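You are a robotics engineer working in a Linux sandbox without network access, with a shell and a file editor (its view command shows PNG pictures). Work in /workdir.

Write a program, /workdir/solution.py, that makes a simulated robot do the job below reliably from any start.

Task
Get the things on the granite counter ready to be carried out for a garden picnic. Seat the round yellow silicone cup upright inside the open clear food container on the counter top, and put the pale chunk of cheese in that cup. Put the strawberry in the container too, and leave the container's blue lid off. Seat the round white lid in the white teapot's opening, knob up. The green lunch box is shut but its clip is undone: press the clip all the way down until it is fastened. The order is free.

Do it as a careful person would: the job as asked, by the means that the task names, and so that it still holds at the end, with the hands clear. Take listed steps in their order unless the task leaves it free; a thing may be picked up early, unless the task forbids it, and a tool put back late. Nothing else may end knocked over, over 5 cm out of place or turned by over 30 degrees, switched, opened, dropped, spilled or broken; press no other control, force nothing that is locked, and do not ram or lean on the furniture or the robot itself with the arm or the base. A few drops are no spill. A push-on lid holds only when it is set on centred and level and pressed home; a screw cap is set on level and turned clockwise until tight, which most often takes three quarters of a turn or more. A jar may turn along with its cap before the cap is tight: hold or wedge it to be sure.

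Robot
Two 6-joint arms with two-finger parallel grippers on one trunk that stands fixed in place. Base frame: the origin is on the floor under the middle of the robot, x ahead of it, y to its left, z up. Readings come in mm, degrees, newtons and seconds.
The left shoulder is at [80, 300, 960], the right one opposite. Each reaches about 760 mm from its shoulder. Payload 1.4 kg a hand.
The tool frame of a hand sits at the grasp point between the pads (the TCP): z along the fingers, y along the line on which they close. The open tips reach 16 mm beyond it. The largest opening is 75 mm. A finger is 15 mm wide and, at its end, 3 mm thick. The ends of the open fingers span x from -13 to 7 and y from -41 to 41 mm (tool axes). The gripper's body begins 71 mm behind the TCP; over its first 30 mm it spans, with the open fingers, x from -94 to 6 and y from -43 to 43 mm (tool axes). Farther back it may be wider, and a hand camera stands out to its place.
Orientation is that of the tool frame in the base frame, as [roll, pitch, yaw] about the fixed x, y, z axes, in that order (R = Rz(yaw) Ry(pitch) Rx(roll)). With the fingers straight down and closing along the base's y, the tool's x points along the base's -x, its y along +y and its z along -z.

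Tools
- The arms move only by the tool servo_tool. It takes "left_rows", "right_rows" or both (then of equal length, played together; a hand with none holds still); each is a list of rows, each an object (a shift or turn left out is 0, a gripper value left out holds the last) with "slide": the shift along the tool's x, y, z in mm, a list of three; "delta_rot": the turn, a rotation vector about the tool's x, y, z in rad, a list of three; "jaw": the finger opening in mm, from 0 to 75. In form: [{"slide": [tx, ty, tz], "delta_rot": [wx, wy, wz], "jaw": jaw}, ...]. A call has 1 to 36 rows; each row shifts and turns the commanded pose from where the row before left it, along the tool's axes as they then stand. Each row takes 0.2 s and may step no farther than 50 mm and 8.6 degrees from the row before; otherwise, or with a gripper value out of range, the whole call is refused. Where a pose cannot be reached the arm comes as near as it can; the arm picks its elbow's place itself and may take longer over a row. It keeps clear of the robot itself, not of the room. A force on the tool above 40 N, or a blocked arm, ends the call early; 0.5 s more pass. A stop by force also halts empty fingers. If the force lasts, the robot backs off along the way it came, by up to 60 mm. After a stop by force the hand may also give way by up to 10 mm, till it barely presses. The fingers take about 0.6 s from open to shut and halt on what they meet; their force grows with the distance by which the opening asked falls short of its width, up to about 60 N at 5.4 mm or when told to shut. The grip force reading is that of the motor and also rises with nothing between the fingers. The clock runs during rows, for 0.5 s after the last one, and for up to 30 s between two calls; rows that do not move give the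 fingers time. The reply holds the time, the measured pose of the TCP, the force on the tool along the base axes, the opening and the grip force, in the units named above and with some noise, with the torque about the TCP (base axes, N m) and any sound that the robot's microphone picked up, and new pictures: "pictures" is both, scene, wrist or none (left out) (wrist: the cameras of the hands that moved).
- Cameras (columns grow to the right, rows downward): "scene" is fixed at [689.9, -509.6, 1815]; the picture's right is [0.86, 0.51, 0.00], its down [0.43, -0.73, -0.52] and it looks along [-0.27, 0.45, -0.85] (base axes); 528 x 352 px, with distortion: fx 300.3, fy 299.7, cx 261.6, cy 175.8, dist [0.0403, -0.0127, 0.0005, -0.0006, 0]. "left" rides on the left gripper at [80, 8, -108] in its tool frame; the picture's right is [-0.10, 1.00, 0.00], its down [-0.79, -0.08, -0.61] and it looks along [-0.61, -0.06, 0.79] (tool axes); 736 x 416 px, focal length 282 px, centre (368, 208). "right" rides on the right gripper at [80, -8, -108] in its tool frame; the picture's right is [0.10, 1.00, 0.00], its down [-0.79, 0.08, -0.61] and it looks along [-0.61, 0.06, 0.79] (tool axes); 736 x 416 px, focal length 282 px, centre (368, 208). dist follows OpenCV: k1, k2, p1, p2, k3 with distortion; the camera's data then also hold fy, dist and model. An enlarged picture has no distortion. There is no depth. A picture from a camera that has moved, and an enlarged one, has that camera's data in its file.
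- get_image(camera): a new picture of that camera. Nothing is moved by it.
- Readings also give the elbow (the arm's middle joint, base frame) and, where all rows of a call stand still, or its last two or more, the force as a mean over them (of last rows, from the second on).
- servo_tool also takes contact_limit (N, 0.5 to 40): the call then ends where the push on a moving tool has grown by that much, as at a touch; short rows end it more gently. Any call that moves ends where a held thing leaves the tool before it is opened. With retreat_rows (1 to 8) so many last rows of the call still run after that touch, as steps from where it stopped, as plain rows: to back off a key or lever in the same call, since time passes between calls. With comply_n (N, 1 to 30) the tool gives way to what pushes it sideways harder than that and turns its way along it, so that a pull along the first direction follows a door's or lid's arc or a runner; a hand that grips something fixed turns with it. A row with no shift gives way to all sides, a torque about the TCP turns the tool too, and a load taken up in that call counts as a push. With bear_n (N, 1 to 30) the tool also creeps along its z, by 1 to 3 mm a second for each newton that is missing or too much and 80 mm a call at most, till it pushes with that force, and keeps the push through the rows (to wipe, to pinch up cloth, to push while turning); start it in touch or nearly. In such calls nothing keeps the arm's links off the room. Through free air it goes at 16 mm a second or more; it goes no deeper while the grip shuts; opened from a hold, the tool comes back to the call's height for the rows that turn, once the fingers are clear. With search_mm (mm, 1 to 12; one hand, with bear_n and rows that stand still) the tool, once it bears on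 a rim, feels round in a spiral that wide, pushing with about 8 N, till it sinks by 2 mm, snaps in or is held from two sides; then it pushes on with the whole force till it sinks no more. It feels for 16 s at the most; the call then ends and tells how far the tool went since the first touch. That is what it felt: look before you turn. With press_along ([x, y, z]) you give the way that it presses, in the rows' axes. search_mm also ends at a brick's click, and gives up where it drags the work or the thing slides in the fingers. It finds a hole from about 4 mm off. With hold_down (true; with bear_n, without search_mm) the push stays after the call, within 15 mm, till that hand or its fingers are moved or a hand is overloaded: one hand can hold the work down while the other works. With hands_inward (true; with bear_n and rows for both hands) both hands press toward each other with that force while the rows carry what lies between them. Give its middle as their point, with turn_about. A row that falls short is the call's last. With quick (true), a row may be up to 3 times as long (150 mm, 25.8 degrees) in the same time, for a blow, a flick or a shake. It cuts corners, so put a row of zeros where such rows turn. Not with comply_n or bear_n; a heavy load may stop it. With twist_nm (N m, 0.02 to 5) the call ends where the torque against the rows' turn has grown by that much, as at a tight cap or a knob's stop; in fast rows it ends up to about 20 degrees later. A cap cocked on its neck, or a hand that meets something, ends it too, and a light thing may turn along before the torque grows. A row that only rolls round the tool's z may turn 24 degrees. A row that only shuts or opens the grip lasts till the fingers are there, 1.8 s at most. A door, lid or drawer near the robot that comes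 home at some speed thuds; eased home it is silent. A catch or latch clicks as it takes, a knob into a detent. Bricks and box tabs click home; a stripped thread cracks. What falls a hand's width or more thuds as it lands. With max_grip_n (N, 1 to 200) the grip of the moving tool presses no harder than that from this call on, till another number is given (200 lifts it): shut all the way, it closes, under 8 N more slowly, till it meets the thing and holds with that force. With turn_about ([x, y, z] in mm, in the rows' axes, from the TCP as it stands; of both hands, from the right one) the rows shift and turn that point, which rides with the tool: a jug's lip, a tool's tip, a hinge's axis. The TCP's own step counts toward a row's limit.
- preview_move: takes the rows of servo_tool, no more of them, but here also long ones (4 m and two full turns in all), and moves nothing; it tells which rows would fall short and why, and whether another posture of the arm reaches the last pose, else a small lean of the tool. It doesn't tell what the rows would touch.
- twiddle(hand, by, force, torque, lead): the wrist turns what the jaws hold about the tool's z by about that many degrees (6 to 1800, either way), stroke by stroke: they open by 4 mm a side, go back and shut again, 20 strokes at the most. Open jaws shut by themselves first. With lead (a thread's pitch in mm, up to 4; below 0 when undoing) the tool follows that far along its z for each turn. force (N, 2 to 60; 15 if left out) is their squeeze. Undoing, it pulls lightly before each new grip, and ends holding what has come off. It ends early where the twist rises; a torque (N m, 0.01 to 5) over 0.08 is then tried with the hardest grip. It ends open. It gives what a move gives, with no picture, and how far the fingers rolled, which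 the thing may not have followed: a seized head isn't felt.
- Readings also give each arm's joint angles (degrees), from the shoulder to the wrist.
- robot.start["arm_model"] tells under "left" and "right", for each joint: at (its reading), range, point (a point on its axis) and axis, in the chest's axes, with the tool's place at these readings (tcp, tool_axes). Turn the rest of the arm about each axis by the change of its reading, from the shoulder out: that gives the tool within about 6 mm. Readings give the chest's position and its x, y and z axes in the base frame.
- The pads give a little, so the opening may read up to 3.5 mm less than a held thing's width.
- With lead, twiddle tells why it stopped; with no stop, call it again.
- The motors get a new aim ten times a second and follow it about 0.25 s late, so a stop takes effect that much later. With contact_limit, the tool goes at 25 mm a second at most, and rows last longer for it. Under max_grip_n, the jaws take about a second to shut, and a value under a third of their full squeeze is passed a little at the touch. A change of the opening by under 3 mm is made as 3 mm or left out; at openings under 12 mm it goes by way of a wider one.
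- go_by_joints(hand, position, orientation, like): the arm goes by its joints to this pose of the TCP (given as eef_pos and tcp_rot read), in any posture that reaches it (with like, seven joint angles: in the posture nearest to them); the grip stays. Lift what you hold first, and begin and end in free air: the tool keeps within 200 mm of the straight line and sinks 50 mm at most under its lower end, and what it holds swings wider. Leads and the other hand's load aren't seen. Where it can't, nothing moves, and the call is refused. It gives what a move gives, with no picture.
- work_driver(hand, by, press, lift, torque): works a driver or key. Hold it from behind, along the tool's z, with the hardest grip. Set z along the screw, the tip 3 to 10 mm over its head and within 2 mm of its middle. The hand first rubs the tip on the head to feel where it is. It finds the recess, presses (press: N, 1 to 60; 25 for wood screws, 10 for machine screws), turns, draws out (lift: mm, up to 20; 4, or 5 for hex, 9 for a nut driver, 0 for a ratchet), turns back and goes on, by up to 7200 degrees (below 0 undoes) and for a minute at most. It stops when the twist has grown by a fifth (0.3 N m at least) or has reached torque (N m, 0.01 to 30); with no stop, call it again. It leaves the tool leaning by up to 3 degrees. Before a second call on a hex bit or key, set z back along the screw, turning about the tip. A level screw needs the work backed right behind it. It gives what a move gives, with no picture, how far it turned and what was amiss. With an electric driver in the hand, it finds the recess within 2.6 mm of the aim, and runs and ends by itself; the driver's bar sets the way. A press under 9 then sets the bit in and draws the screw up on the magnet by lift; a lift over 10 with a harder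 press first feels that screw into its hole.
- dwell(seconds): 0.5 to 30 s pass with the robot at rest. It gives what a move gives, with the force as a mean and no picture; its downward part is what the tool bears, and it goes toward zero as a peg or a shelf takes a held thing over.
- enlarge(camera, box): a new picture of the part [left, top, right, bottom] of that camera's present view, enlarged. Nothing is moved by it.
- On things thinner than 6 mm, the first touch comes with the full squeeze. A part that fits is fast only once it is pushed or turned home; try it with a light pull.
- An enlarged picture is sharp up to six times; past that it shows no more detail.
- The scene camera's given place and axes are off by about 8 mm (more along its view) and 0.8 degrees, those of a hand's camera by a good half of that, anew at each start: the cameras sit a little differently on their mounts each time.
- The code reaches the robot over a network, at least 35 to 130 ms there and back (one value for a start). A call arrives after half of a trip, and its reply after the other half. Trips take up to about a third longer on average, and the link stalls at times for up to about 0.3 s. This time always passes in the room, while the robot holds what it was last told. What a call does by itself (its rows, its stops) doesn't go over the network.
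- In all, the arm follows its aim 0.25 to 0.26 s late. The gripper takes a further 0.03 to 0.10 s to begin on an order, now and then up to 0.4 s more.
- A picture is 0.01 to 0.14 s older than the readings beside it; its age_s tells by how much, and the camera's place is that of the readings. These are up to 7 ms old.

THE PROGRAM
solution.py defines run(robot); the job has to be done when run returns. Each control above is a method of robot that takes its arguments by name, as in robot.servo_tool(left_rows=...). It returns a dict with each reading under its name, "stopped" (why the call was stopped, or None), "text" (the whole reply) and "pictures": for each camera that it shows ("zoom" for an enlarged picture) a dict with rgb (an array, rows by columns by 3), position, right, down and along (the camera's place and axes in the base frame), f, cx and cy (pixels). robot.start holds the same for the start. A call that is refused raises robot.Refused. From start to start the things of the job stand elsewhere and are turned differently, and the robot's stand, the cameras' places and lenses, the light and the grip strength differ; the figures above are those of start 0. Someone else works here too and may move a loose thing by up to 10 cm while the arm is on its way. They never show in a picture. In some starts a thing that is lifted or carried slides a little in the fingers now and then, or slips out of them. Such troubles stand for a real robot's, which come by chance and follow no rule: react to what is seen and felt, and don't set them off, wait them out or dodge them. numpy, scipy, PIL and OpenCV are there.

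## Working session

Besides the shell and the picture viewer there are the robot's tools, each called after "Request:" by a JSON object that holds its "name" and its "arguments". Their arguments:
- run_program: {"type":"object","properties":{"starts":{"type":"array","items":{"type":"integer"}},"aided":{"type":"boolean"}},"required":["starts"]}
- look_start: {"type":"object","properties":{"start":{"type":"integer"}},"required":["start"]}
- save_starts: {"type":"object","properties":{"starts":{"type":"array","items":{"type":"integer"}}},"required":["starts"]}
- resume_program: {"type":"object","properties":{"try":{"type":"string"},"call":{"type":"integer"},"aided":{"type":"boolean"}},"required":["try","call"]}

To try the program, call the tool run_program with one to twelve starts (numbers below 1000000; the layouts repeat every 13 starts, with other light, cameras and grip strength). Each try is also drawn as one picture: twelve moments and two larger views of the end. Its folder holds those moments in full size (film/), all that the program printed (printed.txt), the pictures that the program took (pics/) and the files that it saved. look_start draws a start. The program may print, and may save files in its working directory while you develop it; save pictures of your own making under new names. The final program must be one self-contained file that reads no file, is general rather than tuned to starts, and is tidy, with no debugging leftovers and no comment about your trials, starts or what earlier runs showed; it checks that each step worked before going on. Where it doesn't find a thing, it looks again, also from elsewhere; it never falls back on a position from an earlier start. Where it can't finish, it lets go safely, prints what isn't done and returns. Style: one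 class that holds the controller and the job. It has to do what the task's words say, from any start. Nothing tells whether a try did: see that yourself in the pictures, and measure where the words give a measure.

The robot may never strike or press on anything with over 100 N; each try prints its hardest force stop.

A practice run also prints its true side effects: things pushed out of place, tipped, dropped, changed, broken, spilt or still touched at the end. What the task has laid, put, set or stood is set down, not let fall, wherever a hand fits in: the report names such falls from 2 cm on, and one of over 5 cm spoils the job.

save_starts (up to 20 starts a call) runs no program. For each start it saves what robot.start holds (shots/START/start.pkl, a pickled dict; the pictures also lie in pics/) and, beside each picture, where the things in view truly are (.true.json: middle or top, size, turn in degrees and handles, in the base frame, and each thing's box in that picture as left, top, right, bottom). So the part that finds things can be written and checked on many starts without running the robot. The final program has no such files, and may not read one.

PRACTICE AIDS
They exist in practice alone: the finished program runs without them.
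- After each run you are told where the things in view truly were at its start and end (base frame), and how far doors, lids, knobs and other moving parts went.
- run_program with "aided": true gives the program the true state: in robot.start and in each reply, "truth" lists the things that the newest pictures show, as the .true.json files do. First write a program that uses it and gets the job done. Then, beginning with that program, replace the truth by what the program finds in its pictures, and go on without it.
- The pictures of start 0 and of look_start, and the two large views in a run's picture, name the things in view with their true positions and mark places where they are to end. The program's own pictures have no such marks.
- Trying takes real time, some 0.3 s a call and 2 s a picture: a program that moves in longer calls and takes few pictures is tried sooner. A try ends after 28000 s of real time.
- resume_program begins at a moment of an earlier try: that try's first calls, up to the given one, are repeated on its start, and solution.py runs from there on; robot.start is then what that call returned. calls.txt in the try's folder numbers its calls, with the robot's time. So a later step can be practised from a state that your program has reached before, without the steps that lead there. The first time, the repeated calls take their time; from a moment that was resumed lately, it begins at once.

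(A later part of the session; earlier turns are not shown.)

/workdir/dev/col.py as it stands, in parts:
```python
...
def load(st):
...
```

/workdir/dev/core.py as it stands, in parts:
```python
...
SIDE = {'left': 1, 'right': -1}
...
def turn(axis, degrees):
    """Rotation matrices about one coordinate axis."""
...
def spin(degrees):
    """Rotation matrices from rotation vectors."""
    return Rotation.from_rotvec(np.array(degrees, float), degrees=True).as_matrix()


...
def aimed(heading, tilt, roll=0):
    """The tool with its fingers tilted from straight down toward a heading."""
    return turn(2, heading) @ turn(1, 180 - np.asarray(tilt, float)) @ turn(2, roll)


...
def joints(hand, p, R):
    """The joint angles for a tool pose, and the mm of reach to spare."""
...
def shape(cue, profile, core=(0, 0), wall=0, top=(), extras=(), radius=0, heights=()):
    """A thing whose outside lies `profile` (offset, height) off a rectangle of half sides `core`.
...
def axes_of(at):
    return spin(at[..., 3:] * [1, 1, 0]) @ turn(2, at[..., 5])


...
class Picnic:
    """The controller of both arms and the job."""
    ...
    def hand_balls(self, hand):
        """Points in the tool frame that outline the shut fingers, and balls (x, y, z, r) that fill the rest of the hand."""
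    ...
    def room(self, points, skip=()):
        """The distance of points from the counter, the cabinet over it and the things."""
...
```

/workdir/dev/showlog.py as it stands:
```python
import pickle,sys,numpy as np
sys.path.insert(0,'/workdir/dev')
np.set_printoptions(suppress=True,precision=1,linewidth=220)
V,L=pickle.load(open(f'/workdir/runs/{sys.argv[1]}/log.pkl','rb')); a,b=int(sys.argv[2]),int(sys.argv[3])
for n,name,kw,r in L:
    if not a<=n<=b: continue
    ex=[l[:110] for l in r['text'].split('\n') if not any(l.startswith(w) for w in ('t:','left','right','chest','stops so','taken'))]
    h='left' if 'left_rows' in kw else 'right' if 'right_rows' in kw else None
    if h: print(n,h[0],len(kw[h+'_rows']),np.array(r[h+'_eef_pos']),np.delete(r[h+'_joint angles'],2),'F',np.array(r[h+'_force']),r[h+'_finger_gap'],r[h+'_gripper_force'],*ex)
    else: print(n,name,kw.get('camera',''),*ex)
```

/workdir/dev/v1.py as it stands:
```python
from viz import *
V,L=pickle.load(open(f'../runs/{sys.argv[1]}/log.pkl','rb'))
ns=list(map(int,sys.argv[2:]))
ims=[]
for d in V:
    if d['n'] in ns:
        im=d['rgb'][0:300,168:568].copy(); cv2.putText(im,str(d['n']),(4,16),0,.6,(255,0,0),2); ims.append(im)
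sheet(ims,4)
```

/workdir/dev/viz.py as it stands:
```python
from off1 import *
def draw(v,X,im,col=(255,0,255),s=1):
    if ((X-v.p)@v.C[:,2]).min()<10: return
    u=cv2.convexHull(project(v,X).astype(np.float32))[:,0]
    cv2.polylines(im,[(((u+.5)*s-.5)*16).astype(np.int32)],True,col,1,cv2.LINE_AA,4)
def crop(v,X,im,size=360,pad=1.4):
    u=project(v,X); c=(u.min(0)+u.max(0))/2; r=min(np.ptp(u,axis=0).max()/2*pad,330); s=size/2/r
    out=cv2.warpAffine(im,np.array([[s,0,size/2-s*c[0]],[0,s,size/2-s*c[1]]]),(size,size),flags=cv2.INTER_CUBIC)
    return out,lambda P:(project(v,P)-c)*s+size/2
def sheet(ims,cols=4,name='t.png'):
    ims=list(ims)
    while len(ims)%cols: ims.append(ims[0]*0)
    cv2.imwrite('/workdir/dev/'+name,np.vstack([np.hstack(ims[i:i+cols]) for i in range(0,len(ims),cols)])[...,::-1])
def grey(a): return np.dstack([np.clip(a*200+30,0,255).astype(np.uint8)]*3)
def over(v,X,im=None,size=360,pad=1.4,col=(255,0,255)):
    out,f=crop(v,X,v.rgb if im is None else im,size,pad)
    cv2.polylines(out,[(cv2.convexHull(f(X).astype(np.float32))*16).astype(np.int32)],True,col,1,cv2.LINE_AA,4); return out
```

View /workdir/dev/t.png

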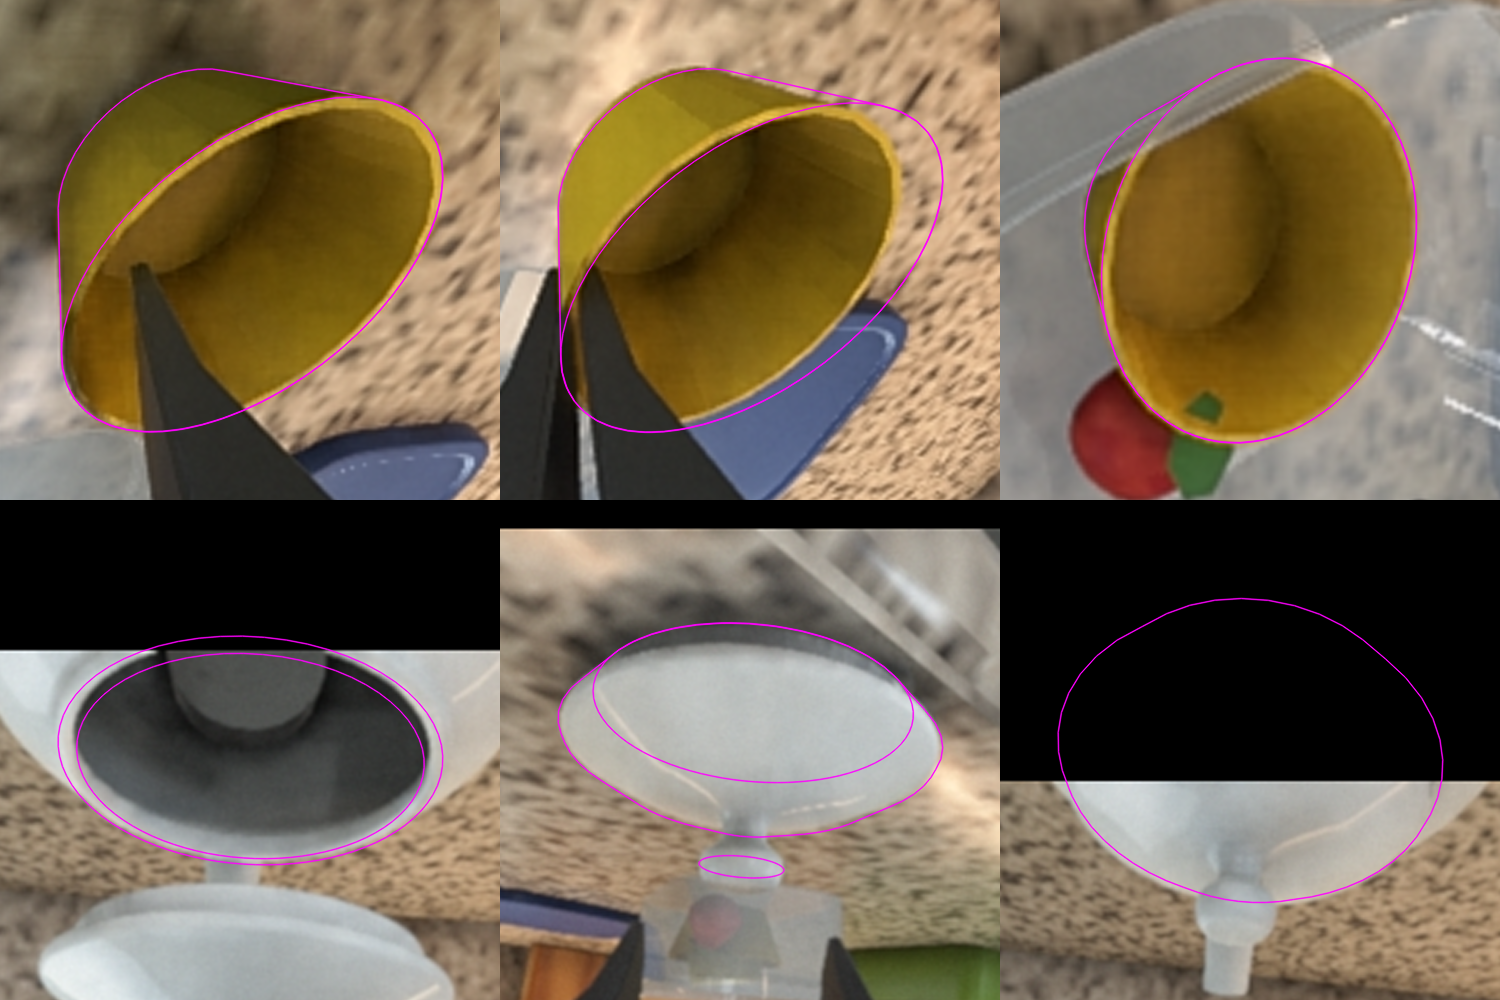

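```bash
cd /workdir/dev; sed -i "s#f'../runs/#f'/workdir/runs/#" v1.py; python v1.py 028_start9 34 47 51 111 115 165 170 139
```

```text
(no output)
```

View /workdir/dev/t.png

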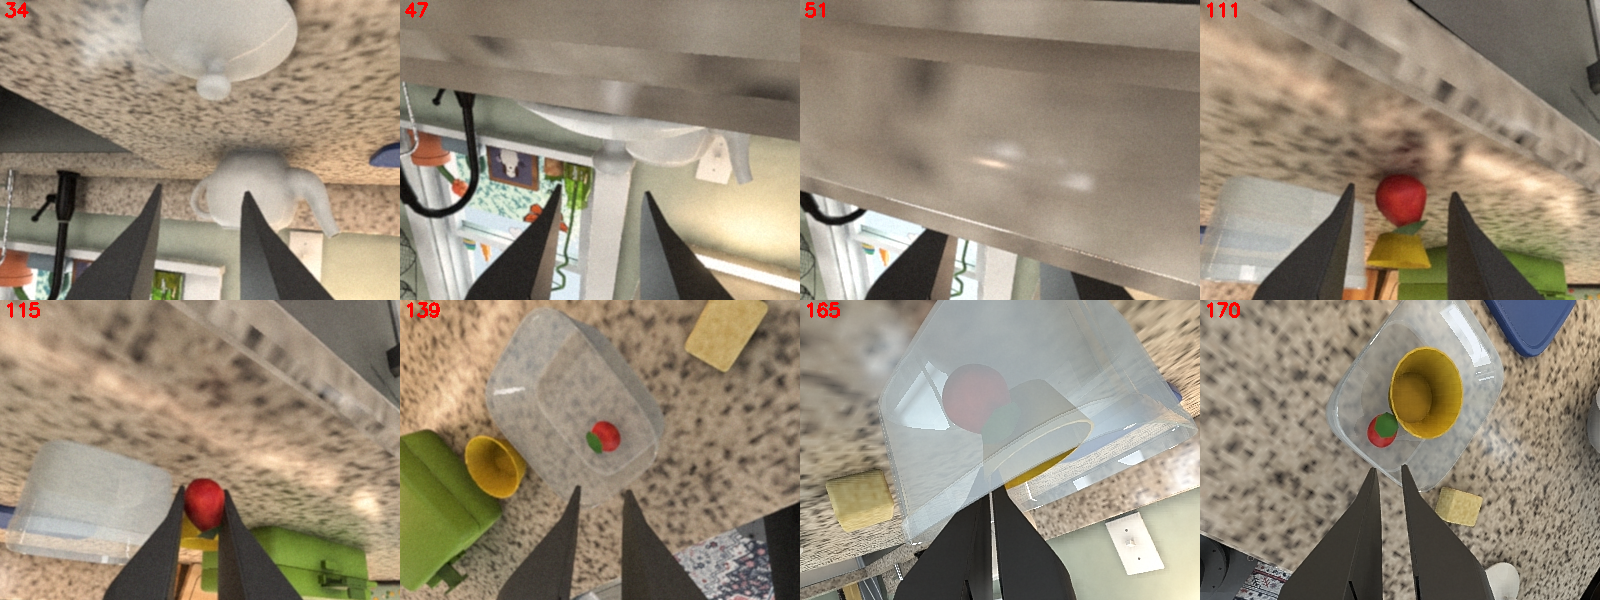

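```bash
cd /workdir; python - <<'E'
import pickle,glob
for run in ['028_start9','028_start0','027_start0','026_start0','025_start0']:
    try: V,L=pickle.load(open(f'runs/{run}/log.pkl','rb'))
    except Exception as e: print(run,e); continue
    for i,(n,name,kw,r) in enumerate(L):
        if 'max_grip_n' in kw:
            h='left' if 'left_rows' in kw else 'right'
            p=L[i-1][3]; q=L[i+1][3]
            print(run,n,h,kw['max_grip_n'],len(kw[h+'_rows']),'dt',round(r['t']-p['t'],2),'gap',p[h+'_finger_gap'],r[h+'_finger_gap'],q[h+'_finger_gap'],'F',r[h+'_gripper_force'],q[h+'_gripper_force'])
V,L=pickle.load(open(f'runs/028_start9/log.pkl','rb'))
print(L[111][3]['text'])
E
sed -n 108,116p runs/028_start9/calls.txt | cut -c1-250; grep -n "check\|mark" runs/028_start0/printed.txt | cut -c1-170
```

```text
108 169.6 s get_image
109 170.9 s servo_tool
110 171.7 s servo_tool
111 171.7 s get_image
112 174.7 s servo_tool
113 176.4 s servo_tool
114 177.2 s servo_tool
115 177.2 s get_image
116 181.5 s servo_tool
1:mark surveyed call 32
26:   check teapot [ 620.6 -294.9  972.9] [  0.   0. 177.] d [-0.  -0.1  0. ] sup 0.70 TRUE [ 615. -295.  973.] 179.0 0
27:   check lid [ 619.2 -294.  1043.5] [ 1. -0.  0.] d [-1.4  1.2  0.5] sup 0.42 fill 0.92 TRUE [ 613. -293. 1043.] -136.0 0
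28:mark lid call 58
52:   check container [572.3  96.7 942.8] [ 0.   0.  14.1] d [-1.8 -1.4  0. ] sup 0.87 TRUE [565.  97. 943.] -166.0 0
53:   check berry [549.5  89.7 928.6] [0.  0.  9.2] d [3.2 1.2 0. ] sup 0.70 fill 0.69 TRUE [543.  90. 932.] 174.0 23
54:mark berry call 85
78:   check container [573.2  98.7 942.8] [ 0.   0.  15.2] d [0.9 2.1 0. ] sup 0.77 TRUE [566.  97. 943.] -166.0 0
79:   check cup [594.1 113.5 932.2] [   0.     0.  -123.6] d [3.8 7.6 0. ] sup 0.84 fill 0.89 TRUE [586. 113. 934.] -61.0 0
80:   check free cup [594.2 113.4 932.2] [   0.1   -0.1 -123.6] d [ 3.9  7.5 -0.1] sup 0.85 TRUE [586. 113. 934.] -61.0 0
81:mark cup call 116
105:   check container [573.2  98.2 942.8] [ 0.   0.  13.8] d [ 0.3 -0.3  0. ] sup 0.78 TRUE [566.  97. 943.] -166.0 0
106:   check cheese [594.4 112.4 948. ] [ 0.   0.  57.3] d [-3.3 -1.   0. ] sup 0.00 fill 0.94 TRUE [586. 112. 950.] -128.0 9
107:mark cheese call 146Traceback (most recent call last):
  File "<stdin>", line 9, in <module>
KeyError: 't'
```

```bash
cd /workdir; python - <<'E'
import pickle,glob
for run in ['028_start9','028_start0','027_start0','026_start0','025_start0']:
    try: V,L=pickle.load(open(f'runs/{run}/log.pkl','rb'))
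    except Exception as e: print(run,e); continue
    for i,(n,name,kw,r) in enumerate(L):
        if 'max_grip_n' in kw:
            h='left' if 'left_rows' in kw else 'right'
            p=L[i-1][3]; q=L[i+1][3]
            if 't' not in p: p=L[i-2][3]
            print(run,n,h,kw['max_grip_n'],len(kw[h+'_rows']),'dt',round(r['t']-p['t'],2),'gap',p.get(h+'_finger_gap'),r[h+'_finger_gap'],q.get(h+'_finger_gap'),'F',r[h+'_gripper_force'],q.get(h+'_gripper_force'))
V,L=pickle.load(open(f'runs/028_start9/log.pkl','rb'))
print(L[111][3]['text'])
print([ (t['name'],t) for t in L[110][3]['truth'] if 'berry' in t['name']])
E
grep -n "shut\|berry" runs/028_start9/printed.txt | head -0; ls runs/028_start9
```

```text
028_start9 112 right 4 2 dt 3.0 gap 52.0 22.8 19.9 F 19.7 6.4
028_start9 152 left 8 2 dt 3.0 gap 25.1 2.5 2.5 F 6.8 7.3
028_start9 178 right 4 2 dt 3.6 gap 61.9 37.6 37.6 F 6.4 6.6
028_start0 40 right 30 2 dt 2.4 gap 44.0 18.9 18.9 F 30.0 30.2
028_start0 68 left 4 2 dt 3.2 gap 52.0 27.5 27.5 F 3.6 3.2
028_start0 97 left 8 2 dt 2.2 gap 24.5 2.7 2.4 F 4.8 8.0
028_start0 125 left 4 2 dt 3.0 gap 62.2 37.7 37.7 F 3.0 3.8
027_start0 45 left 4 2 dt 2.6 gap 52.0 27.5 27.5 F 3.1 2.8
027_start0 81 left 15 2 dt 2.8 gap 24.5 1.9 1.9 F 18.4 19.5
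027_start0 112 left 5 2 dt 3.3 gap 61.7 37.6 37.6 F 7.7 7.5
027_start0 140 right 30 2 dt 2.2 gap 44.0 18.7 18.7 F 29.6 30.2
026_start0 [Errno 2] No such file or directory: 'runs/026_start0/log.pkl'
025_start0 [Errno 2] No such file or directory: 'runs/025_start0/log.pkl'
t: 174.7
left_eef_pos: [346.6, 404.6, 1101.6]
left_tcp_rot: [179.6, 19.0, -160.7]
left_force: [0.5, -0.3, -0.4]
left_mean force: [0.55, -0.12, -0.09]
left_moment: [0.0, 0.01, 0.03]
left_finger_gap: 12.0
left_gripper_force: 0.1
left_joint angles: [-19.9, 5.9, 0.0, 69.3, 85.8, 90.2, -0.5]
left_elbow: [104.1, 316.0, 1223.1]
right_eef_pos: [468.5, 12.8, 944.8]
right_tcp_rot: [-177.8, 39.1, -145.2]
right_force: [-1.8, -1.3, 0.0]
right_mean force: [-2.21, -1.61, 0.29]
right_moment: [0.0, -0.05, -0.01]
right_finger_gap: 22.8
right_gripper_force: 19.7
right_joint angles: [38.7, 28.9, 0.0, 82.2, 30.0, 94.6, 3.0]
right_elbow: [175.2, -208.0, 1191.0]
right joints allow a turn about the tool's z of: [110.0, -120.0]
chest position: [-0.1, -0.1, 960.1]
chest axes: [[1.0, 0.0, 0.0], [0.0, 1.0, 0.0], [0.0, 0.0, 1.0]]
[('strawberry', {'name': 'strawberry', 'centre': [470.0, 9.0, 928.0], 'size': [29.0, 29.0, 33.0], 'yaw': -108.0, 'tilt': 23, 'foot_top_z': [906.0, 951.0]})]
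berry.pkl
calls.txt
cheese.pkl
cup.pkl
film
film.png
lid.pkl
log.pkl
pics
printed.txt
solution.py
surveyed.pkl
```

```bash
cd /workdir; cp solution.py dev/full_wrapper.py; cat > solution.py <<'E'
def run(robot):
    def jaw(w,extra=1,**k):
        t0=robot.servo_tool(right_rows=[{}])['t']
        r=robot.servo_tool(right_rows=[{'jaw':w}]+[{}]*extra,**k)
        r2=robot.servo_tool(right_rows=[{}]*3)
        return f"{r['t']-t0:.1f}s {r['right_finger_gap']}/{r['right_gripper_force']}>{r2['right_finger_gap']}/{r2['right_gripper_force']}"
    for first,ask,n in ((52,26.5,4),(33,26.5,4),(33,25.5,4),(33,24,3),(33,0,3),(33,0,4),(52,0,4)):
        out=[]
        for i in range(5):
            robot.servo_tool(right_rows=[{'jaw':first},{},{}])
            out.append(jaw(ask,max_grip_n=n))
        print(first,ask,n,' | '.join(out))
E
```

```text
(no output)
```

Request:
{"name": "resume_program", "arguments": {"try": "028_start9", "call": 111}}

```text
start 9: the program ran to its end; ended at 353 s after 140 calls; force stops 0; side effects: strawberry broken; strawberry is still touched; picture: runs/029_start9/film.png
truly, at the start (base frame, mm): muffin cup middle [601.0, 95.0, 930.0], turned 75.0 degrees; food container middle [575.0, -25.0, 943.0], turned -179.0 degrees; parmesan chunk middle [550.0, -133.0, 927.0], turned 112.0 degrees; strawberry middle [470.0, 9.0, 928.0], turned -108.0 degrees; teapot lid middle [497.0, -267.0, 934.0], turned 44.0 degrees; teapot middle [787.0, -275.0, 973.0], turned -67.0 degrees; lunch box clip middle [539.0, 260.0, 976.0], turned to 90.0 degrees (shut 0.0, open 90.0); dishwasher start button middle [426.0, -275.0, 835.0], slid to -0.0 (shut 0.0, open 3.0); lunch box middle [626.0, 260.0, 936.0], turned -90.0 degrees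; lunch box lid middle [627.0, 262.0, 982.0], turned to -0.0 degrees (shut 0.0, open 105.0); narrow cabinet drawer middle [631.0, 437.0, 775.0], slid to 0.0 (shut 0.0, open 400.0)
truly, at the end (base frame, mm): muffin cup middle [601.0, 95.0, 930.0], turned 75.0 degrees; food container middle [575.0, -25.0, 943.0], turned -179.0 degrees; parmesan chunk middle [550.0, -133.0, 927.0], turned 112.0 degrees; strawberry middle [472.0, 5.0, 928.0], turned -113.0 degrees; teapot lid middle [497.0, -267.0, 934.0], turned 44.0 degrees; teapot middle [787.0, -275.0, 973.0], turned -67.0 degrees; lunch box clip middle [539.0, 260.0, 976.0], turned to 90.0 degrees (shut 0.0, open 90.0); lunch box middle [626.0, 260.0, 936.0], turned -90.0 degrees; lid middle [770.0, -50.0, 919.0], turned -90.0 degrees; lunch box lid middle [627.0, 262.0, 982.0], turned to -0.0 degrees (shut 0.0, open 105.0); narrow cabinet drawer middle [631.0, 437.0, 775.0], slid to 0.0 (shut 0.0, open 400.0); dishwasher door middle [455.0, -72.0, 489.0], turned to 0.0 degrees (shut 0.0, open 88.0)
truly, parts that move: lunch box clip turns from 0 (shut) to 90 (open) degrees: 90 at the start, 90 to 90 on the way, 90 at the end; dishwasher start button slides from 0 (shut) to 3 (open) mm: -0 at the start, -0 to -0 on the way, -0 at the end; lunch box lid turns from 0 (shut) to 105 (open) degrees: -0 at the start, -0 to -0 on the way, -0 at the end; narrow cabinet drawer slides from 0 (shut) to 400 (open) mm: 0 at the start, 0 to 0 on the way, 0 at the end; garbage disposal switch turns from -24 (shut) to 24 (open) degrees: -24 at the start, -24 to -24 on the way, -24 at the end; dishwasher door turns from 0 (shut) to 88 (open) degrees: 0 at the start, 0 to 0 on the way, 0 at the end
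52 26.5 4 2.3s 27.0/0.0>27.0/0.0 | 2.4s 27.0/0.3>27.0/0.0 | 2.6s 25.3/1.2>25.3/1.5 | 2.3s 27.3/0.1>27.3/0.1 | 2.4s 27.3/0.1>27.3/0.2
33 26.5 4 1.2s 27.3/0.0>27.3/0.0 | 1.1s 27.3/0.0>27.3/0.1 | 1.2s 27.4/0.0>27.4/0.1 | 1.2s 27.6/0.0>27.6/0.1 | 1.1s 26.6/0.1>26.6/0.0
33 25.5 4 1.2s 26.6/0.1>26.6/0.0 | 1.4s 26.6/0.1>26.6/0.0 | 1.1s 26.6/0.0>26.6/0.0 | 1.2s 25.6/1.5>25.6/1.0 | 1.7s 25.3/0.1>25.3/0.1
33 24 3 1.6s 24.1/0.1>24.1/0.0 | 1.4s 23.2/0.4>23.2/0.1 | 1.4s 24.1/0.1>24.1/0.0 | 1.4s 23.1/0.1>23.1/0.0 | 1.3s 23.1/0.1>23.1/0.0
33 0 3 2.1s 19.3/4.1>19.6/5.4 | 2.3s 19.5/6.2>19.5/6.7 | 1.7s 19.6/6.1>19.6/5.8 | 2.1s 19.3/5.8>19.3/6.3 | 1.8s 19.6/5.6>19.6/5.6
33 0 4 2.3s 19.1/6.5>19.1/6.4 | 1.8s 19.2/6.2>19.2/6.4 | 1.7s 19.2/6.0>19.2/6.4 | 1.7s 19.3/5.6>19.3/5.9 | 2.0s 19.3/5.3>19.3/6.2
52 0 4 3.1s 19.8/2.8>19.9/3.2 | 3.1s 19.6/4.3>19.6/4.7 | 3.2s 19.3/5.0>19.3/4.4 | 3.1s 19.9/2.6>19.9/2.8 | 3.0s 19.5/4.1>19.5/3.7
```

```bash
cd /workdir; cat > solution.py <<'E'
import numpy as np
def run(robot):
    def red():
        a=robot.get_image(camera='right')['pictures']['right']['rgb'].astype(int)
        m=(a[...,0]>2*a[...,1])&(a[...,0]>70); m[:, :300]=0; m[:,440:]=0; m[260:]=0; m[:140]=0
        c=np.flatnonzero(m.sum(0)>2); return m.sum(),c.min(),c.max()
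    def jaw(w,extra=1,**k):
        t0=robot.servo_tool(right_rows=[{}])['t']
        r=robot.servo_tool(right_rows=[{'jaw':w}]+[{}]*extra,**k)
        r2=robot.servo_tool(right_rows=[{}]*3)
        return f"{r['t']-t0:.1f}s {r['right_finger_gap']}/{r['right_gripper_force']}>{r2['right_finger_gap']}/{r2['right_gripper_force']}"
    print(*red())
    print(jaw(40,max_grip_n=1),*red())
    for first,ask,n in ((36,0,1),(36,0,2),(36,0,3),(36,0,4),(52,0,1),(52,0,2)):
        for i in range(2):
            robot.servo_tool(right_rows=[{'jaw':first},{},{}])
            a=red(); j=jaw(ask,max_grip_n=n)
            print(first,ask,n,*a,j,*red())
    robot.servo_tool(right_rows=[{'jaw':50},{},{}])
E
```

```text
(no output)
```

Request:
{"name": "resume_program", "arguments": {"try": "028_start9", "call": 111}}

```text
start 9: the program ran to its end; ended at 244 s after 78 calls; force stops 0; side effects: strawberry broken; picture: runs/030_start9/film.png
truly, at the start (base frame, mm): muffin cup middle [601.0, 95.0, 930.0], turned 75.0 degrees; food container middle [575.0, -25.0, 943.0], turned -179.0 degrees; parmesan chunk middle [550.0, -133.0, 927.0], turned 112.0 degrees; strawberry middle [470.0, 9.0, 928.0], turned -108.0 degrees; teapot lid middle [497.0, -267.0, 934.0], turned 44.0 degrees; teapot middle [787.0, -275.0, 973.0], turned -67.0 degrees; lunch box clip middle [539.0, 260.0, 976.0], turned to 90.0 degrees (shut 0.0, open 90.0); dishwasher start button middle [426.0, -275.0, 835.0], slid to -0.0 (shut 0.0, open 3.0); lunch box middle [626.0, 260.0, 936.0], turned -90.0 degrees; lunch box lid middle [627.0, 262.0, 982.0], turned to -0.0 degrees (shut 0.0, open 105.0); narrow cabinet drawer middle [631.0, 437.0, 775.0], slid to 0.0 (shut 0.0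, open 400.0)
truly, at the end (base frame, mm): muffin cup middle [601.0, 95.0, 930.0], turned 75.0 degrees; food container middle [575.0, -25.0, 943.0], turned -179.0 degrees; parmesan chunk middle [550.0, -133.0, 927.0], turned 112.0 degrees; strawberry middle [472.0, 5.0, 928.0], turned -112.0 degrees; teapot lid middle [497.0, -267.0, 934.0], turned 44.0 degrees; teapot middle [787.0, -275.0, 973.0], turned -67.0 degrees; lunch box clip middle [539.0, 260.0, 976.0], turned to 90.0 degrees (shut 0.0, open 90.0); lid middle [770.0, -50.0, 919.0], turned -90.0 degrees; lunch box middle [626.0, 260.0, 936.0], turned -90.0 degrees; lunch box lid middle [627.0, 262.0, 982.0], turned to -0.0 degrees (shut 0.0, open 105.0); narrow cabinet drawer middle [631.0, 437.0, 775.0], slid to 0.0 (shut 0.0, open 400.0); dishwasher door middle [455.0, -72.0, 489.0], turned to 0.0 degrees (shut 0.0, open 88.0)
truly, parts that move: lunch box clip turns from 0 (shut) to 90 (open) degrees: 90 at the start, 90 to 90 on the way, 90 at the end; dishwasher start button slides from 0 (shut) to 3 (open) mm: -0 at the start, -0 to -0 on the way, -0 at the end; lunch box lid turns from 0 (shut) to 105 (open) degrees: -0 at the start, -0 to -0 on the way, -0 at the end; narrow cabinet drawer slides from 0 (shut) to 400 (open) mm: 0 at the start, 0 to 0 on the way, 0 at the end; dishwasher door turns from 0 (shut) to 88 (open) degrees: 0 at the start, 0 to 0 on the way, 0 at the end
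2025 344 393
1.6s 39.0/0.1>39.0/0.1 1978 349 396
36 0 1 1981 349 397 1.6s 25.3/2.6>25.3/2.4 1704 352 396
36 0 1 1855 350 396 2.1s 22.6/4.9>21.8/4.0 1608 353 393
36 0 2 1792 349 393 1.7s 21.9/4.8>21.9/4.3 1574 353 393
36 0 2 1679 352 393 1.8s 23.1/1.3>23.1/1.2 1706 353 394
36 0 3 1750 351 393 1.8s 22.1/3.6>22.1/3.8 1508 354 393
36 0 3 1744 358 400 2.0s 21.8/5.0>21.8/4.7 1664 353 393
36 0 4 1648 352 393 1.7s 21.3/6.0>21.4/6.3 1523 354 393
36 0 4 1712 350 395 2.0s 22.1/3.9>22.1/3.6 1659 352 394
52 0 1 1820 354 398 3.0s 22.3/2.6>22.3/2.8 1721 352 394
52 0 1 1834 357 402 3.0s 22.6/2.4>22.6/1.6 1724 352 394
52 0 2 1801 349 393 2.9s 22.1/3.3>22.1/3.5 1682 353 394
52 0 2 1787 350 395 3.0s 22.5/1.9>22.5/2.4 1642 353 394
```

```bash
cd /workdir; cat > solution.py <<'E'
import numpy as np, cv2
def run(robot):
    h='right' if robot.get_image(camera='right') and robot.servo_tool(right_rows=[{}])['right_finger_gap']>40 else 'left'
    k=[0]
    def red():
        a=robot.enlarge(camera=h,box=[298,150,438,250])['pictures']['zoom']['rgb']; s=a.shape[1]/140
        k[0]+=1; cv2.imwrite(f'z{k[0]:02d}.png',a[...,::-1]); a=a.astype(int)
        m=(a[...,0]>2*a[...,1])&(a[...,0]>50)
        return f'[{m.sum()/s/s:.0f} w{np.sort(m.sum(1))[-10]/s:.1f}]'
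    def go(rows,**k): 
        r=robot.servo_tool(**{h+'_rows':rows},**k); return f"{r[h+'_finger_gap']}/{r[h+'_gripper_force']}"
    print(h,red())
    print(go([{'jaw':40},{},{}]),red())
    for w in (32,30.5,29.5,28.5,27.5,26.5,25.5,24.5):
        print(w,go([{'jaw':w},{},{}]),go([{}]*5),red(),'open',go([{'jaw':36},{},{}]),red())
E
```

```text
(no output)
```

Request:
{"name": "resume_program", "arguments": {"try": "028_start9", "call": 111}}

```text
start 9: the program ran to its end; ended at 209 s after 45 calls; force stops 0; side effects: none; picture: runs/031_start9/film.png
truly, at the start (base frame, mm): muffin cup middle [601.0, 95.0, 930.0], turned 75.0 degrees; food container middle [575.0, -25.0, 943.0], turned -179.0 degrees; parmesan chunk middle [550.0, -133.0, 927.0], turned 112.0 degrees; strawberry middle [470.0, 9.0, 928.0], turned -108.0 degrees; teapot lid middle [497.0, -267.0, 934.0], turned 44.0 degrees; teapot middle [787.0, -275.0, 973.0], turned -67.0 degrees; lunch box clip middle [539.0, 260.0, 976.0], turned to 90.0 degrees (shut 0.0, open 90.0); dishwasher start button middle [426.0, -275.0, 835.0], slid to -0.0 (shut 0.0, open 3.0); lunch box middle [626.0, 260.0, 936.0], turned -90.0 degrees; lunch box lid middle [627.0, 262.0, 982.0], turned to -0.0 degrees (shut 0.0, open 105.0); narrow cabinet drawer middle [631.0, 437.0, 775.0], slid to 0.0 (shut 0.0, open 400.0)
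truly, at the end (base frame, mm): muffin cup middle [601.0, 95.0, 930.0], turned 75.0 degrees; food container middle [575.0, -25.0, 943.0], turned -179.0 degrees; parmesan chunk middle [550.0, -133.0, 927.0], turned 112.0 degrees; strawberry middle [470.0, 8.0, 928.0], turned -108.0 degrees; teapot lid middle [497.0, -267.0, 934.0], turned 44.0 degrees; teapot middle [787.0, -275.0, 973.0], turned -67.0 degrees; lunch box clip middle [539.0, 260.0, 976.0], turned to 90.0 degrees (shut 0.0, open 90.0); lunch box middle [626.0, 260.0, 936.0], turned -90.0 degrees; lunch box lid middle [627.0, 262.0, 982.0], turned to -0.0 degrees (shut 0.0, open 105.0); lid middle [770.0, -50.0, 919.0], turned -90.0 degrees; narrow cabinet drawer middle [631.0, 437.0, 775.0], slid to 0.0 (shut 0.0, open 400.0); dishwasher door middle [455.0, -72.0, 489.0], turned to 0.0 degrees (shut 0.0, open 88.0)
truly, parts that move: lunch box clip turns from 0 (shut) to 90 (open) degrees: 90 at the start, 90 to 90 on the way, 90 at the end; dishwasher start button slides from 0 (shut) to 3 (open) mm: -0 at the start, -0 to -0 on the way, -0 at the end; lunch box lid turns from 0 (shut) to 105 (open) degrees: -0 at the start, -0 to -0 on the way, -0 at the end; narrow cabinet drawer slides from 0 (shut) to 400 (open) mm: 0 at the start, 0 to 0 on the way, 0 at the end; dishwasher door turns from 0 (shut) to 88 (open) degrees: 0 at the start, 0 to 0 on the way, 0 at the end
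right [1329 w40.3]
40.0/0.1 [1331 w40.5]
32 31.9/0.0 31.9/0.1 [1342 w40.7] open 36.0/0.1 [1338 w40.7]
30.5 31.0/0.0 31.0/0.0 [1360 w40.7] open 36.0/0.0 [1362 w40.9]
29.5 28.9/0.0 28.9/0.1 [1405 w42.2] open 36.0/0.0 [1364 w40.9]
28.5 28.9/0.1 28.9/0.1 [1417 w42.4] open 36.0/0.0 [1370 w41.1]
27.5 28.1/0.0 28.1/0.3 [1429 w41.7] open 36.0/0.1 [1364 w40.9]
26.5 26.2/0.7 26.2/0.1 [1402 w40.7] open 36.1/0.0 [1353 w40.7]
25.5 25.5/1.4 25.5/1.7 [1365 w40.1] open 36.4/0.0 [1352 w40.7]
24.5 25.1/2.5 25.1/2.6 [1340 w39.0] open 36.0/0.0 [1351 w40.9]
```

Request:
{"name": "resume_program", "arguments": {"try": "028_start0", "call": 67}}

```text
start 0: the program ran to its end; ended at 143 s after 45 calls; force stops 0; side effects: strawberry broken; picture: runs/032_start0/film.png
truly, at the start (base frame, mm): muffin cup middle [577.0, 217.0, 930.0], turned -76.0 degrees; food container middle [566.0, 98.0, 943.0], turned -165.0 degrees; parmesan chunk middle [406.0, 77.0, 927.0], turned -130.0 degrees; strawberry middle [430.0, 295.0, 928.0], turned 155.0 degrees; teapot lid middle [408.0, -32.0, 934.0], turned -101.0 degrees; teapot middle [615.0, -295.0, 973.0], turned 179.0 degrees; lunch box clip middle [489.0, 383.0, 976.0], turned to 90.0 degrees (shut 0.0, open 90.0); dishwasher start button middle [376.0, -325.0, 835.0], slid to -0.0 (shut 0.0, open 3.0); lunch box middle [576.0, 383.0, 936.0], turned -90.0 degrees; lunch box lid middle [577.0, 385.0, 982.0], turned to -0.0 degrees (shut 0.0, open 105.0); narrow cabinet drawer middle [581.0, 387.0, 775.0], slid to 0.0 (shut 0.0, open 400.0); dishwasher door middle [405.0, -122.0, 489.0], turned to 0.0 degrees (shut 0.0, open 88.0)
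truly, at the end (base frame, mm): muffin cup middle [577.0, 217.0, 930.0], turned -76.0 degrees; food container middle [566.0, 98.0, 943.0], turned -165.0 degrees; parmesan chunk middle [406.0, 77.0, 927.0], turned -130.0 degrees; strawberry middle [430.0, 296.0, 928.0], turned 155.0 degrees; teapot lid middle [613.0, -293.0, 1043.0], turned -136.0 degrees; teapot middle [615.0, -295.0, 973.0], turned 179.0 degrees; lunch box clip middle [489.0, 383.0, 976.0], turned to 90.0 degrees (shut 0.0, open 90.0); lunch box middle [576.0, 383.0, 936.0], turned -90.0 degrees; lunch box lid middle [577.0, 385.0, 982.0], turned to -0.0 degrees (shut 0.0, open 105.0); lid middle [720.0, 73.0, 919.0], turned -90.0 degrees
truly, parts that move: lunch box clip turns from 0 (shut) to 90 (open) degrees: 90 at the start, 90 to 90 on the way, 90 at the end; dishwasher start button slides from 0 (shut) to 3 (open) mm: -0 at the start, -0 to -0 on the way, -0 at the end; lunch box lid turns from 0 (shut) to 105 (open) degrees: -0 at the start, -0 to -0 on the way, -0 at the end; narrow cabinet drawer slides from 0 (shut) to 400 (open) mm: 0 at the start, 0 to 0 on the way, 0 at the end; dishwasher door turns from 0 (shut) to 88 (open) degrees: 0 at the start, 0 to 0 on the way, 0 at the end
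left [1591 w45.5]
40.0/0.0 [1601 w45.7]
32 32.0/0.1 32.0/0.0 [1597 w45.1] open 36.0/0.1 [1613 w45.7]
30.5 30.9/0.1 30.9/0.1 [1582 w44.5] open 36.0/0.1 [1613 w45.8]
29.5 29.1/0.4 29.1/0.3 [1567 w44.5] open 36.0/0.1 [1614 w45.8]
28.5 28.2/1.3 28.2/1.5 [1564 w43.9] open 36.4/0.0 [1614 w45.7]
27.5 27.7/2.4 27.7/2.2 [1538 w44.1] open 35.7/0.1 [1615 w45.7]
26.5 26.2/9.4 26.2/9.5 [1465 w42.2] open 36.2/0.0 [1615 w45.8]
25.5 26.4/7.8 26.4/7.7 [1480 w42.8] open 36.4/0.1 [1615 w45.7]
24.5 24.5/0.0 24.5/0.1 [1191 w34.2] open 36.4/0.2 [1226 w34.8]
```

```bash
cd /workdir
python dev/showlog.py 028_start9 160 166; python - <<'E'
import pickle,sys
sys.path.insert(0,'/workdir/dev')
from lab import *
V,L=pickle.load(open('runs/028_start9/log.pkl','rb'))
for n,name,kw,r in L:
    if n in (157,160,165,170): print(n,[(t['name'],t['centre'],t['yaw'],t['tilt']) for t in r['truth'] if t['name'] in('food container','strawberry','muffin cup')])
d=pickle.load(open('runs/028_start9/berry.pkl','rb'))
c=Picnic.__new__(Picnic); c.__dict__.update(d)
v=[v for v in V if v['n']==165][0]; p,R=v['poses']['left']; c.at=dict(v['at'])
f,b=c.hand_balls('left')
r=c.room(b[:,:3]@R.T+p)-b[:,3]; i=np.argsort(r)[:4]; print(b[i],r[i])
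for g in (2.5,12.6):
    pts=f+np.sign(f[:,1:2])*[0,g/2,0]; r=c.room(pts@R.T+p); i=np.argsort(r)[:3]; print(g,pts[i],r[i])
print(c.mount['left'][0], (v['p']-c.at['container'][:3])@axes_of(c.at['container']), (p-c.at['container'][:3])@axes_of(c.at['container']),R)
E
```

```text
160 get_image left
161 l 3 [571.5 -46.8 955.4] [ 38.1  49.7  50.5  32.6 101.4 -13.5] F [ 7.5 -5.3  2.3] 2.5 8.0
162 l 1 [570.  -45.4 957. ] [ 38.   48.8  51.7  32.1 100.9 -13.5] F [10.8 -9.2  1.7] 2.5 8.1
163 l 1 [568.8 -45.6 960.8] [ 38.1  48.3  52.1  32.1 101.  -13.5] F [ 5.3 -5.2  0.8] 2.5 7.5
164 l 1 [569.2 -45.6 961. ] [ 38.1  48.4  51.9  32.2 101.  -13.5] F [-4.   3.7 -3.5] 2.5 7.3
165 get_image left
166 l 4 [569.5 -45.6 961.2] [ 38.1  48.3  51.9  32.1 101.  -13.5] F [ 0.7 -0.5 -2.1] 12.6 0.0
157 [('muffin cup', [598.0, -25.0, 1017.0], 75.0, 8), ('food container', [574.0, -25.0, 943.0], -179.0, 0), ('strawberry', [549.0, -22.0, 932.0], -137.0, 22)]
160 [('muffin cup', [598.0, -25.0, 969.0], 76.0, 5), ('food container', [574.0, -25.0, 943.0], -179.0, 0), ('strawberry', [549.0, -22.0, 932.0], -137.0, 22)]
165 [('muffin cup', [596.0, -26.0, 941.0], 75.0, 4), ('food container', [587.0, -18.0, 943.0], 180.0, 0), ('strawberry', [556.0, -18.0, 932.0], -134.0, 22)]
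170 [('muffin cup', [597.0, -27.0, 934.0], 75.0, 0), ('food container', [587.0, -18.0, 943.0], 180.0, 0), ('strawberry', [556.0, -18.0, 932.0], -134.0, 22)]
[[ -6. -31. -72.  14.]
 [ -6.   0. -72.  14.]
 [-30. -31. -72.  14.]
 [ -6. -31. -92.  14.]] [20.2 28.6 35.6 37.4]
2.5 [[  6.5 -23.9 -47. ]
 [-21.3  -5.5   0. ]
 [  6.5 -21.4 -40. ]] [11.  12.5 12.5]
12.6 [[  6.5 -29.  -47. ]
 [-21.3 -10.6   0. ]
 [  6.5 -26.4 -40. ]] [8.6 8.7 9.2]
[  75.    11.4 -106.4] [-101.8   67.5   69.7] [ -6.4 -19.1  48. ] [[-0.4  0.6  0.7]
 [ 0.6  0.7 -0.3]
 [-0.7  0.3 -0.7]]
```

```bash
cd /workdir/dev; cat > lag.py <<'E'
from lab import *
import sys
def series(run):
    V,L=pickle.load(open(f'/workdir/runs/{run}/log.pkl','rb'))
    S=pickle.load(open(f"/workdir/shots/{int(run.split('start')[1])%13}/start.pkl",'rb'))
    cmd={h:(np.array([306.,300*SIDE[h],885.5]),aimed(0,0)) for h in SIDE}
    out={h:[] for h in SIDE}
    for n,name,kw,r in L:
        for h in SIDE:
            if h+'_rows' not in kw: continue
            p,R=cmd[h]; Q=[joints(h,p,R)[0]]
            for row in kw[h+'_rows']:
                p=p+R@row.get('slide',[0,0,0]); R=R@spin(np.degrees(row.get('delta_rot',[0,0,0]))); Q.append(joints(h,p,R)[0])
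            ro,pi,ya=r[h+'_tcp_rot']; pm,Rm=np.array(r[h+'_eef_pos']),turn(2,ya)@turn(1,pi)@turn(0,ro)
            if r['stopped']: p,R=pm,Rm
            cmd[h]=p,R
            out[h].append((n,np.array(Q),joints(h,pm,Rm)[0],p-pm,r['stopped']))
    return out
if __name__=='__main__':
    o=series(sys.argv[1]); h=sys.argv[2]
    np.set_printoptions(precision=2)
    for n,Q,qm,d,st in o[h]:
        if int(sys.argv[3])<=n<=int(sys.argv[4]): print(n,len(Q)-1,'dq',(Q[-1]-Q[0]).round(1),'lag',Q[-1]-qm,'mm',d.round(1),st or '')
E
python lag.py 028_start9 left 140 170; python lag.py 028_start0 left 58 100
```

```text
141 15 dq [-45.6  27.2  -7.9 -44.1  -1.1  30.5] lag [-0.23  0.92 -1.03 -0.33 -0.11 -0.02] mm [ 3.7 -3.9 -0.6] 
143 6 dq [ -0.7   2.   10.9 -13.1  -0.3   0.5] lag [-0.26  0.69  0.27 -0.83 -0.01  0.03] mm [ 0.7 -3.2 -6.3] 
144 1 dq [-0.  -0.3  1.5 -0.6  0.1  0. ] lag [-0.28  0.51 -0.89  0.32  0.07  0.05] mm [ 0.9 -3.7  0.5] 
145 1 dq [-0.  -0.2 -1.1  1.1  0.1  0. ] lag [-0.28  0.26 -1.47  0.68  0.15  0.07] mm [ 1.6 -4.3  5.9] 
146 1 dq [-0.  -0.2 -0.6  0.4  0.1  0. ] lag [-0.38  0.   -0.63  0.36  0.11  0.05] mm [-0.7 -4.2  3.4] 
148 2 dq [ 0.8  0.9  3.5 -4.2  0.7  0.6] lag [ 0.11  0.89 -0.87  0.4   0.28  0.04] mm [ 1.9 -0.6 -3.5] 
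149 1 dq [ 0.5  0.9 -0.3  0.1  0.2 -0. ] lag [ 0.13  0.9  -1.17  0.56  0.22 -0.13] mm [ 2.5 -0.6 -2.1] 
150 1 dq [ 0.   0.  -0.3  0.2 -0.1 -0.2] lag [ 0.06  0.77 -0.9   0.44  0.07 -0.21] mm [ 1.7 -0.5 -2.4] 
152 2 dq [0. 0. 0. 0. 0. 0.] lag [-0.01  0.88 -0.78  0.58  0.2  -0.25] mm [ 0.4 -1.1 -4.6] 
153 3 dq [ 0.  -0.4 -3.5  3.9  0.   0. ] lag [ 0.03  0.45 -1.01  0.6   0.23 -0.23] mm [ 1.3 -1.2  1. ] 
154 1 dq [ 0.  -0.5 -3.2  3.1  0.   0. ] lag [ 0.12 -0.15 -1.42  0.7   0.23 -0.26] mm [ 2.3 -0.8  9.3] 
156 9 dq [-11.8  15.1 -34.   11.7 -10.9 -17.5] lag [-0.13  1.47 -2.32  0.85 -0.29 -0.48] mm [ 1.9 -2.7 -1.5] 
158 1 dq [-0.3 -0.4  4.3 -3.  -0.4 -0.4] lag [-0.23  1.11 -1.8   0.72 -0.13 -0.47] mm [ 0.5 -3.5 -1. ] 
159 4 dq [-0.1  1.8  1.9 -0.6  0.3 -0.1] lag [-0.16  0.93 -1.43  0.56  0.28 -0.4 ] mm [ 0.1 -3.6 -1.5] 
161 3 dq [-0.  -1.8  9.4 -7.8  0.4  0.1] lag [-0.12 -0.35 -0.39  0.14  0.45 -0.34] mm [-0.9 -2.9  5.7] 
162 1 dq [ 0.1 -1.2  0.8 -0.3  0.2  0.1] lag [-0.18 -0.61 -0.87  0.34  0.22 -0.28] mm [-0.3 -3.2 11.3] 
163 1 dq [-0.1 -0.2 -0.5  0.2 -0.2  0.1] lag [-0.14 -0.37 -1.49  0.39  0.04 -0.19] mm [ 1.4 -3.4 13.2] 
164 1 dq [ 0.   0.2 -0.6  0.1 -0.2  0.1] lag [-0.11 -0.24 -1.92  0.38 -0.04 -0.1 ] mm [ 2.7 -3.6 14.8] 
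166 4 dq [0. 0. 0. 0. 0. 0.] lag [-0.14 -0.21 -1.97  0.5  -0.08 -0.09] mm [ 2.4 -3.6 14.6] 
167 3 dq [-0.7 -0.1 -4.5  4.8 -0.6 -0.4] lag [-0.22 -0.22 -2.65  1.72 -0.3  -0.47] mm [-0.3 -2.1 16.2] 
168 3 dq [-0.3 -1.5 -6.8  7.3 -0.4 -0.4] lag [-0.18 -0.52 -1.75  1.04 -0.2  -0.45] mm [-1.5 -0.9 14.5] 
169 14 dq [-5.7 -8.  11.4 17.9 -8.8 77. ] lag [-0.27 -0.59 -0.96  0.68 -0.25  0.31] mm [-1.7 -1.  10.4] 
60 6 dq [-20.3  -3.9  28.3 -35.4   1.4   4.8] lag [-0.85 -0.2   0.07 -0.16 -0.58 -0.02] mm [ 0.2 -3.7  1. ] 
62 5 dq [ -0.3   1.3  11.3 -13.5  -0.1   0.4] lag [-0.64  0.73  0.31 -0.38 -0.63 -0.01] mm [ 0.  -2.3 -5.6] 
63 1 dq [ 0.1  0.9  0.3 -0.2 -0.1 -0.1] lag [-0.56  0.63  0.01 -0.13 -0.71 -0.09] mm [ 0.4 -1.6 -3.6] 
65 2 dq [ 0.1  0.7  3.9 -4.8 -0.1 -0.1] lag [-0.59  0.7   0.38 -0.51 -0.82 -0.19] mm [-0.2 -1.5 -5.6] 
66 1 dq [-0.1  0.1  0.4 -0.4 -0.1 -0.1] lag [-0.49  0.75  0.43 -0.44 -0.83 -0.27] mm [-0.8 -0.9 -6.4] 
68 2 dq [0. 0. 0. 0. 0. 0.] lag [-0.63  0.49 -0.09  0.25 -0.8  -0.23] mm [-0.8 -1.9 -2.8] 
69 3 dq [-0.  -0.8 -3.4  4.1 -0.  -0. ] lag [-0.66 -0.33 -0.61  0.37 -0.82 -0.31] mm [ 1.5 -2.1  5. ] 
70 2 dq [-0.  -1.2 -3.3  3.3 -0.  -0.1] lag [-0.52 -0.5  -0.41  0.25 -0.74 -0.34] mm [ 0.7 -1.4  5.1] 
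72 10 dq [-24.7  39.8 -65.8  26.  -14.9 -32.5] lag [-0.4   1.61 -1.83  1.1  -0.65 -0.5 ] mm [ 0.8 -2.7 -5.2] 
74 1 dq [ 0.1  3.8 -4.2  3.2  0.2 -0.5] lag [-0.25  1.06 -0.97  0.67 -0.6  -0.47] mm [ 0.2 -1.  -4.7] 
75 4 dq [0.2 3.5 0.3 0.6 0.3 0. ] lag [-0.22  1.67 -2.19  1.11 -0.35 -0.38] mm [ 1.4 -2.  -4.1] 
77 3 dq [ 0.1 -2.6 10.9 -8.6  0.3  0.2] lag [-0.06 -0.1  -0.17  0.01  0.   -0.08] mm [ 0.3 -0.8  1.8] 
78 1 dq [ 0.2 -1.5  1.4 -0.8  0.4  0.3] lag [-0.   -0.28 -0.48  0.05  0.06  0.2 ] mm [ 1.3 -0.7  5. ] 
79 1 dq [ 0.1 -0.2 -0.3  0.1  0.1  0.3] lag [-0.19 -0.05 -0.97  0.29 -0.46 -0.01] mm [ 1.8 -1.3  5.5] 
81 4 dq [0. 0. 0. 0. 0. 0.] lag [-0.19 -0.16 -0.66  0.1  -0.46 -0.01] mm [ 1.6 -1.2  5. ] 
82 3 dq [ 0.1  1.8 -8.3  6.4  0.   0.1] lag [-0.1   1.18 -1.24  0.79 -0.36  0.06] mm [ 0.6 -0.1 -4.5] 
83 2 dq [-0.3 -3.  -1.8  1.9 -0.2 -0.2] lag [-0.3   0.15 -1.76  1.12 -0.58 -0.07] mm [-0.3 -1.1  7. ] 
84 9 dq [  8.4  -3.6   4.4   3.8  10.9 -54.4] lag [-0.03  0.   -0.82  0.87  0.14 -0.27] mm [-1.4 -0.3  3.5] 
86 21 dq [  4.  -21.4  35.1 -30.6  10.3 128.6] lag [-0.18 -0.31  0.18 -0.22 -0.14  0.3 ] mm [-0.2 -0.9  2. ] 
88 5 dq [ -0.4   1.3  11.6 -13.3  -0.4   0.5] lag [-0.32  0.94  0.75 -0.81 -0.45  0.44] mm [  0.1  -1.3 -10.8] 
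89 2 dq [-0.2  1.2  0.6 -0.6 -0.3  0.1] lag [-0.44  0.89  0.18 -0.29 -0.74  0.21] mm [ 0.  -1.6 -7.8] 
90 1 dq [-0.1 -0.1 -0.5  0.5 -0.3 -0.2] lag [-0.57  0.87 -0.45  0.35 -0.88  0.08] mm [ 0.2 -2.4 -4.9] 
91 1 dq [-0.1 -0.  -0.6  0.6 -0.1 -0.1] lag [-0.68  0.82 -0.87  0.48 -1.04 -0.1 ] mm [ 1.2 -3.3 -2. ] 
93 2 dq [ 0.6  1.7  1.8 -3.7  0.4  0.5] lag [-0.46  1.04  0.08 -0.01 -0.72  0.2 ] mm [-0.8 -1.7 -9.2] 
94 1 dq [ 0.2  0.3  0.9 -0.5  0.3  0.3] lag [-0.21  1.01  0.04  0.11 -0.35  0.47] mm [-0.7 -0.4 -8.8] 
96 1 dq [ 0.5 -0.  -0.   0.   0.4  0.4] lag [ 0.03  0.97 -0.1   0.12 -0.07  0.45] mm [ 0.1  0.7 -7.6] 
97 2 dq [0. 0. 0. 0. 0. 0.] lag [-0.29  0.84 -0.15  0.4  -0.34 -0.01] mm [-1.3 -1.3 -6.9] 
98 3 dq [-0.  -0.6 -3.3  3.9 -0.  -0. ] lag [-0.3   0.2  -0.93  0.61 -0.45 -0.06] mm [ 1.4 -1.7  3.2] 
99 2 dq [-0.  -1.  -3.5  3.3 -0.1 -0. ] lag [-0.37 -0.42 -0.83  0.24 -0.59 -0.1 ] mm [ 1.8 -2.1  8.6] 
```

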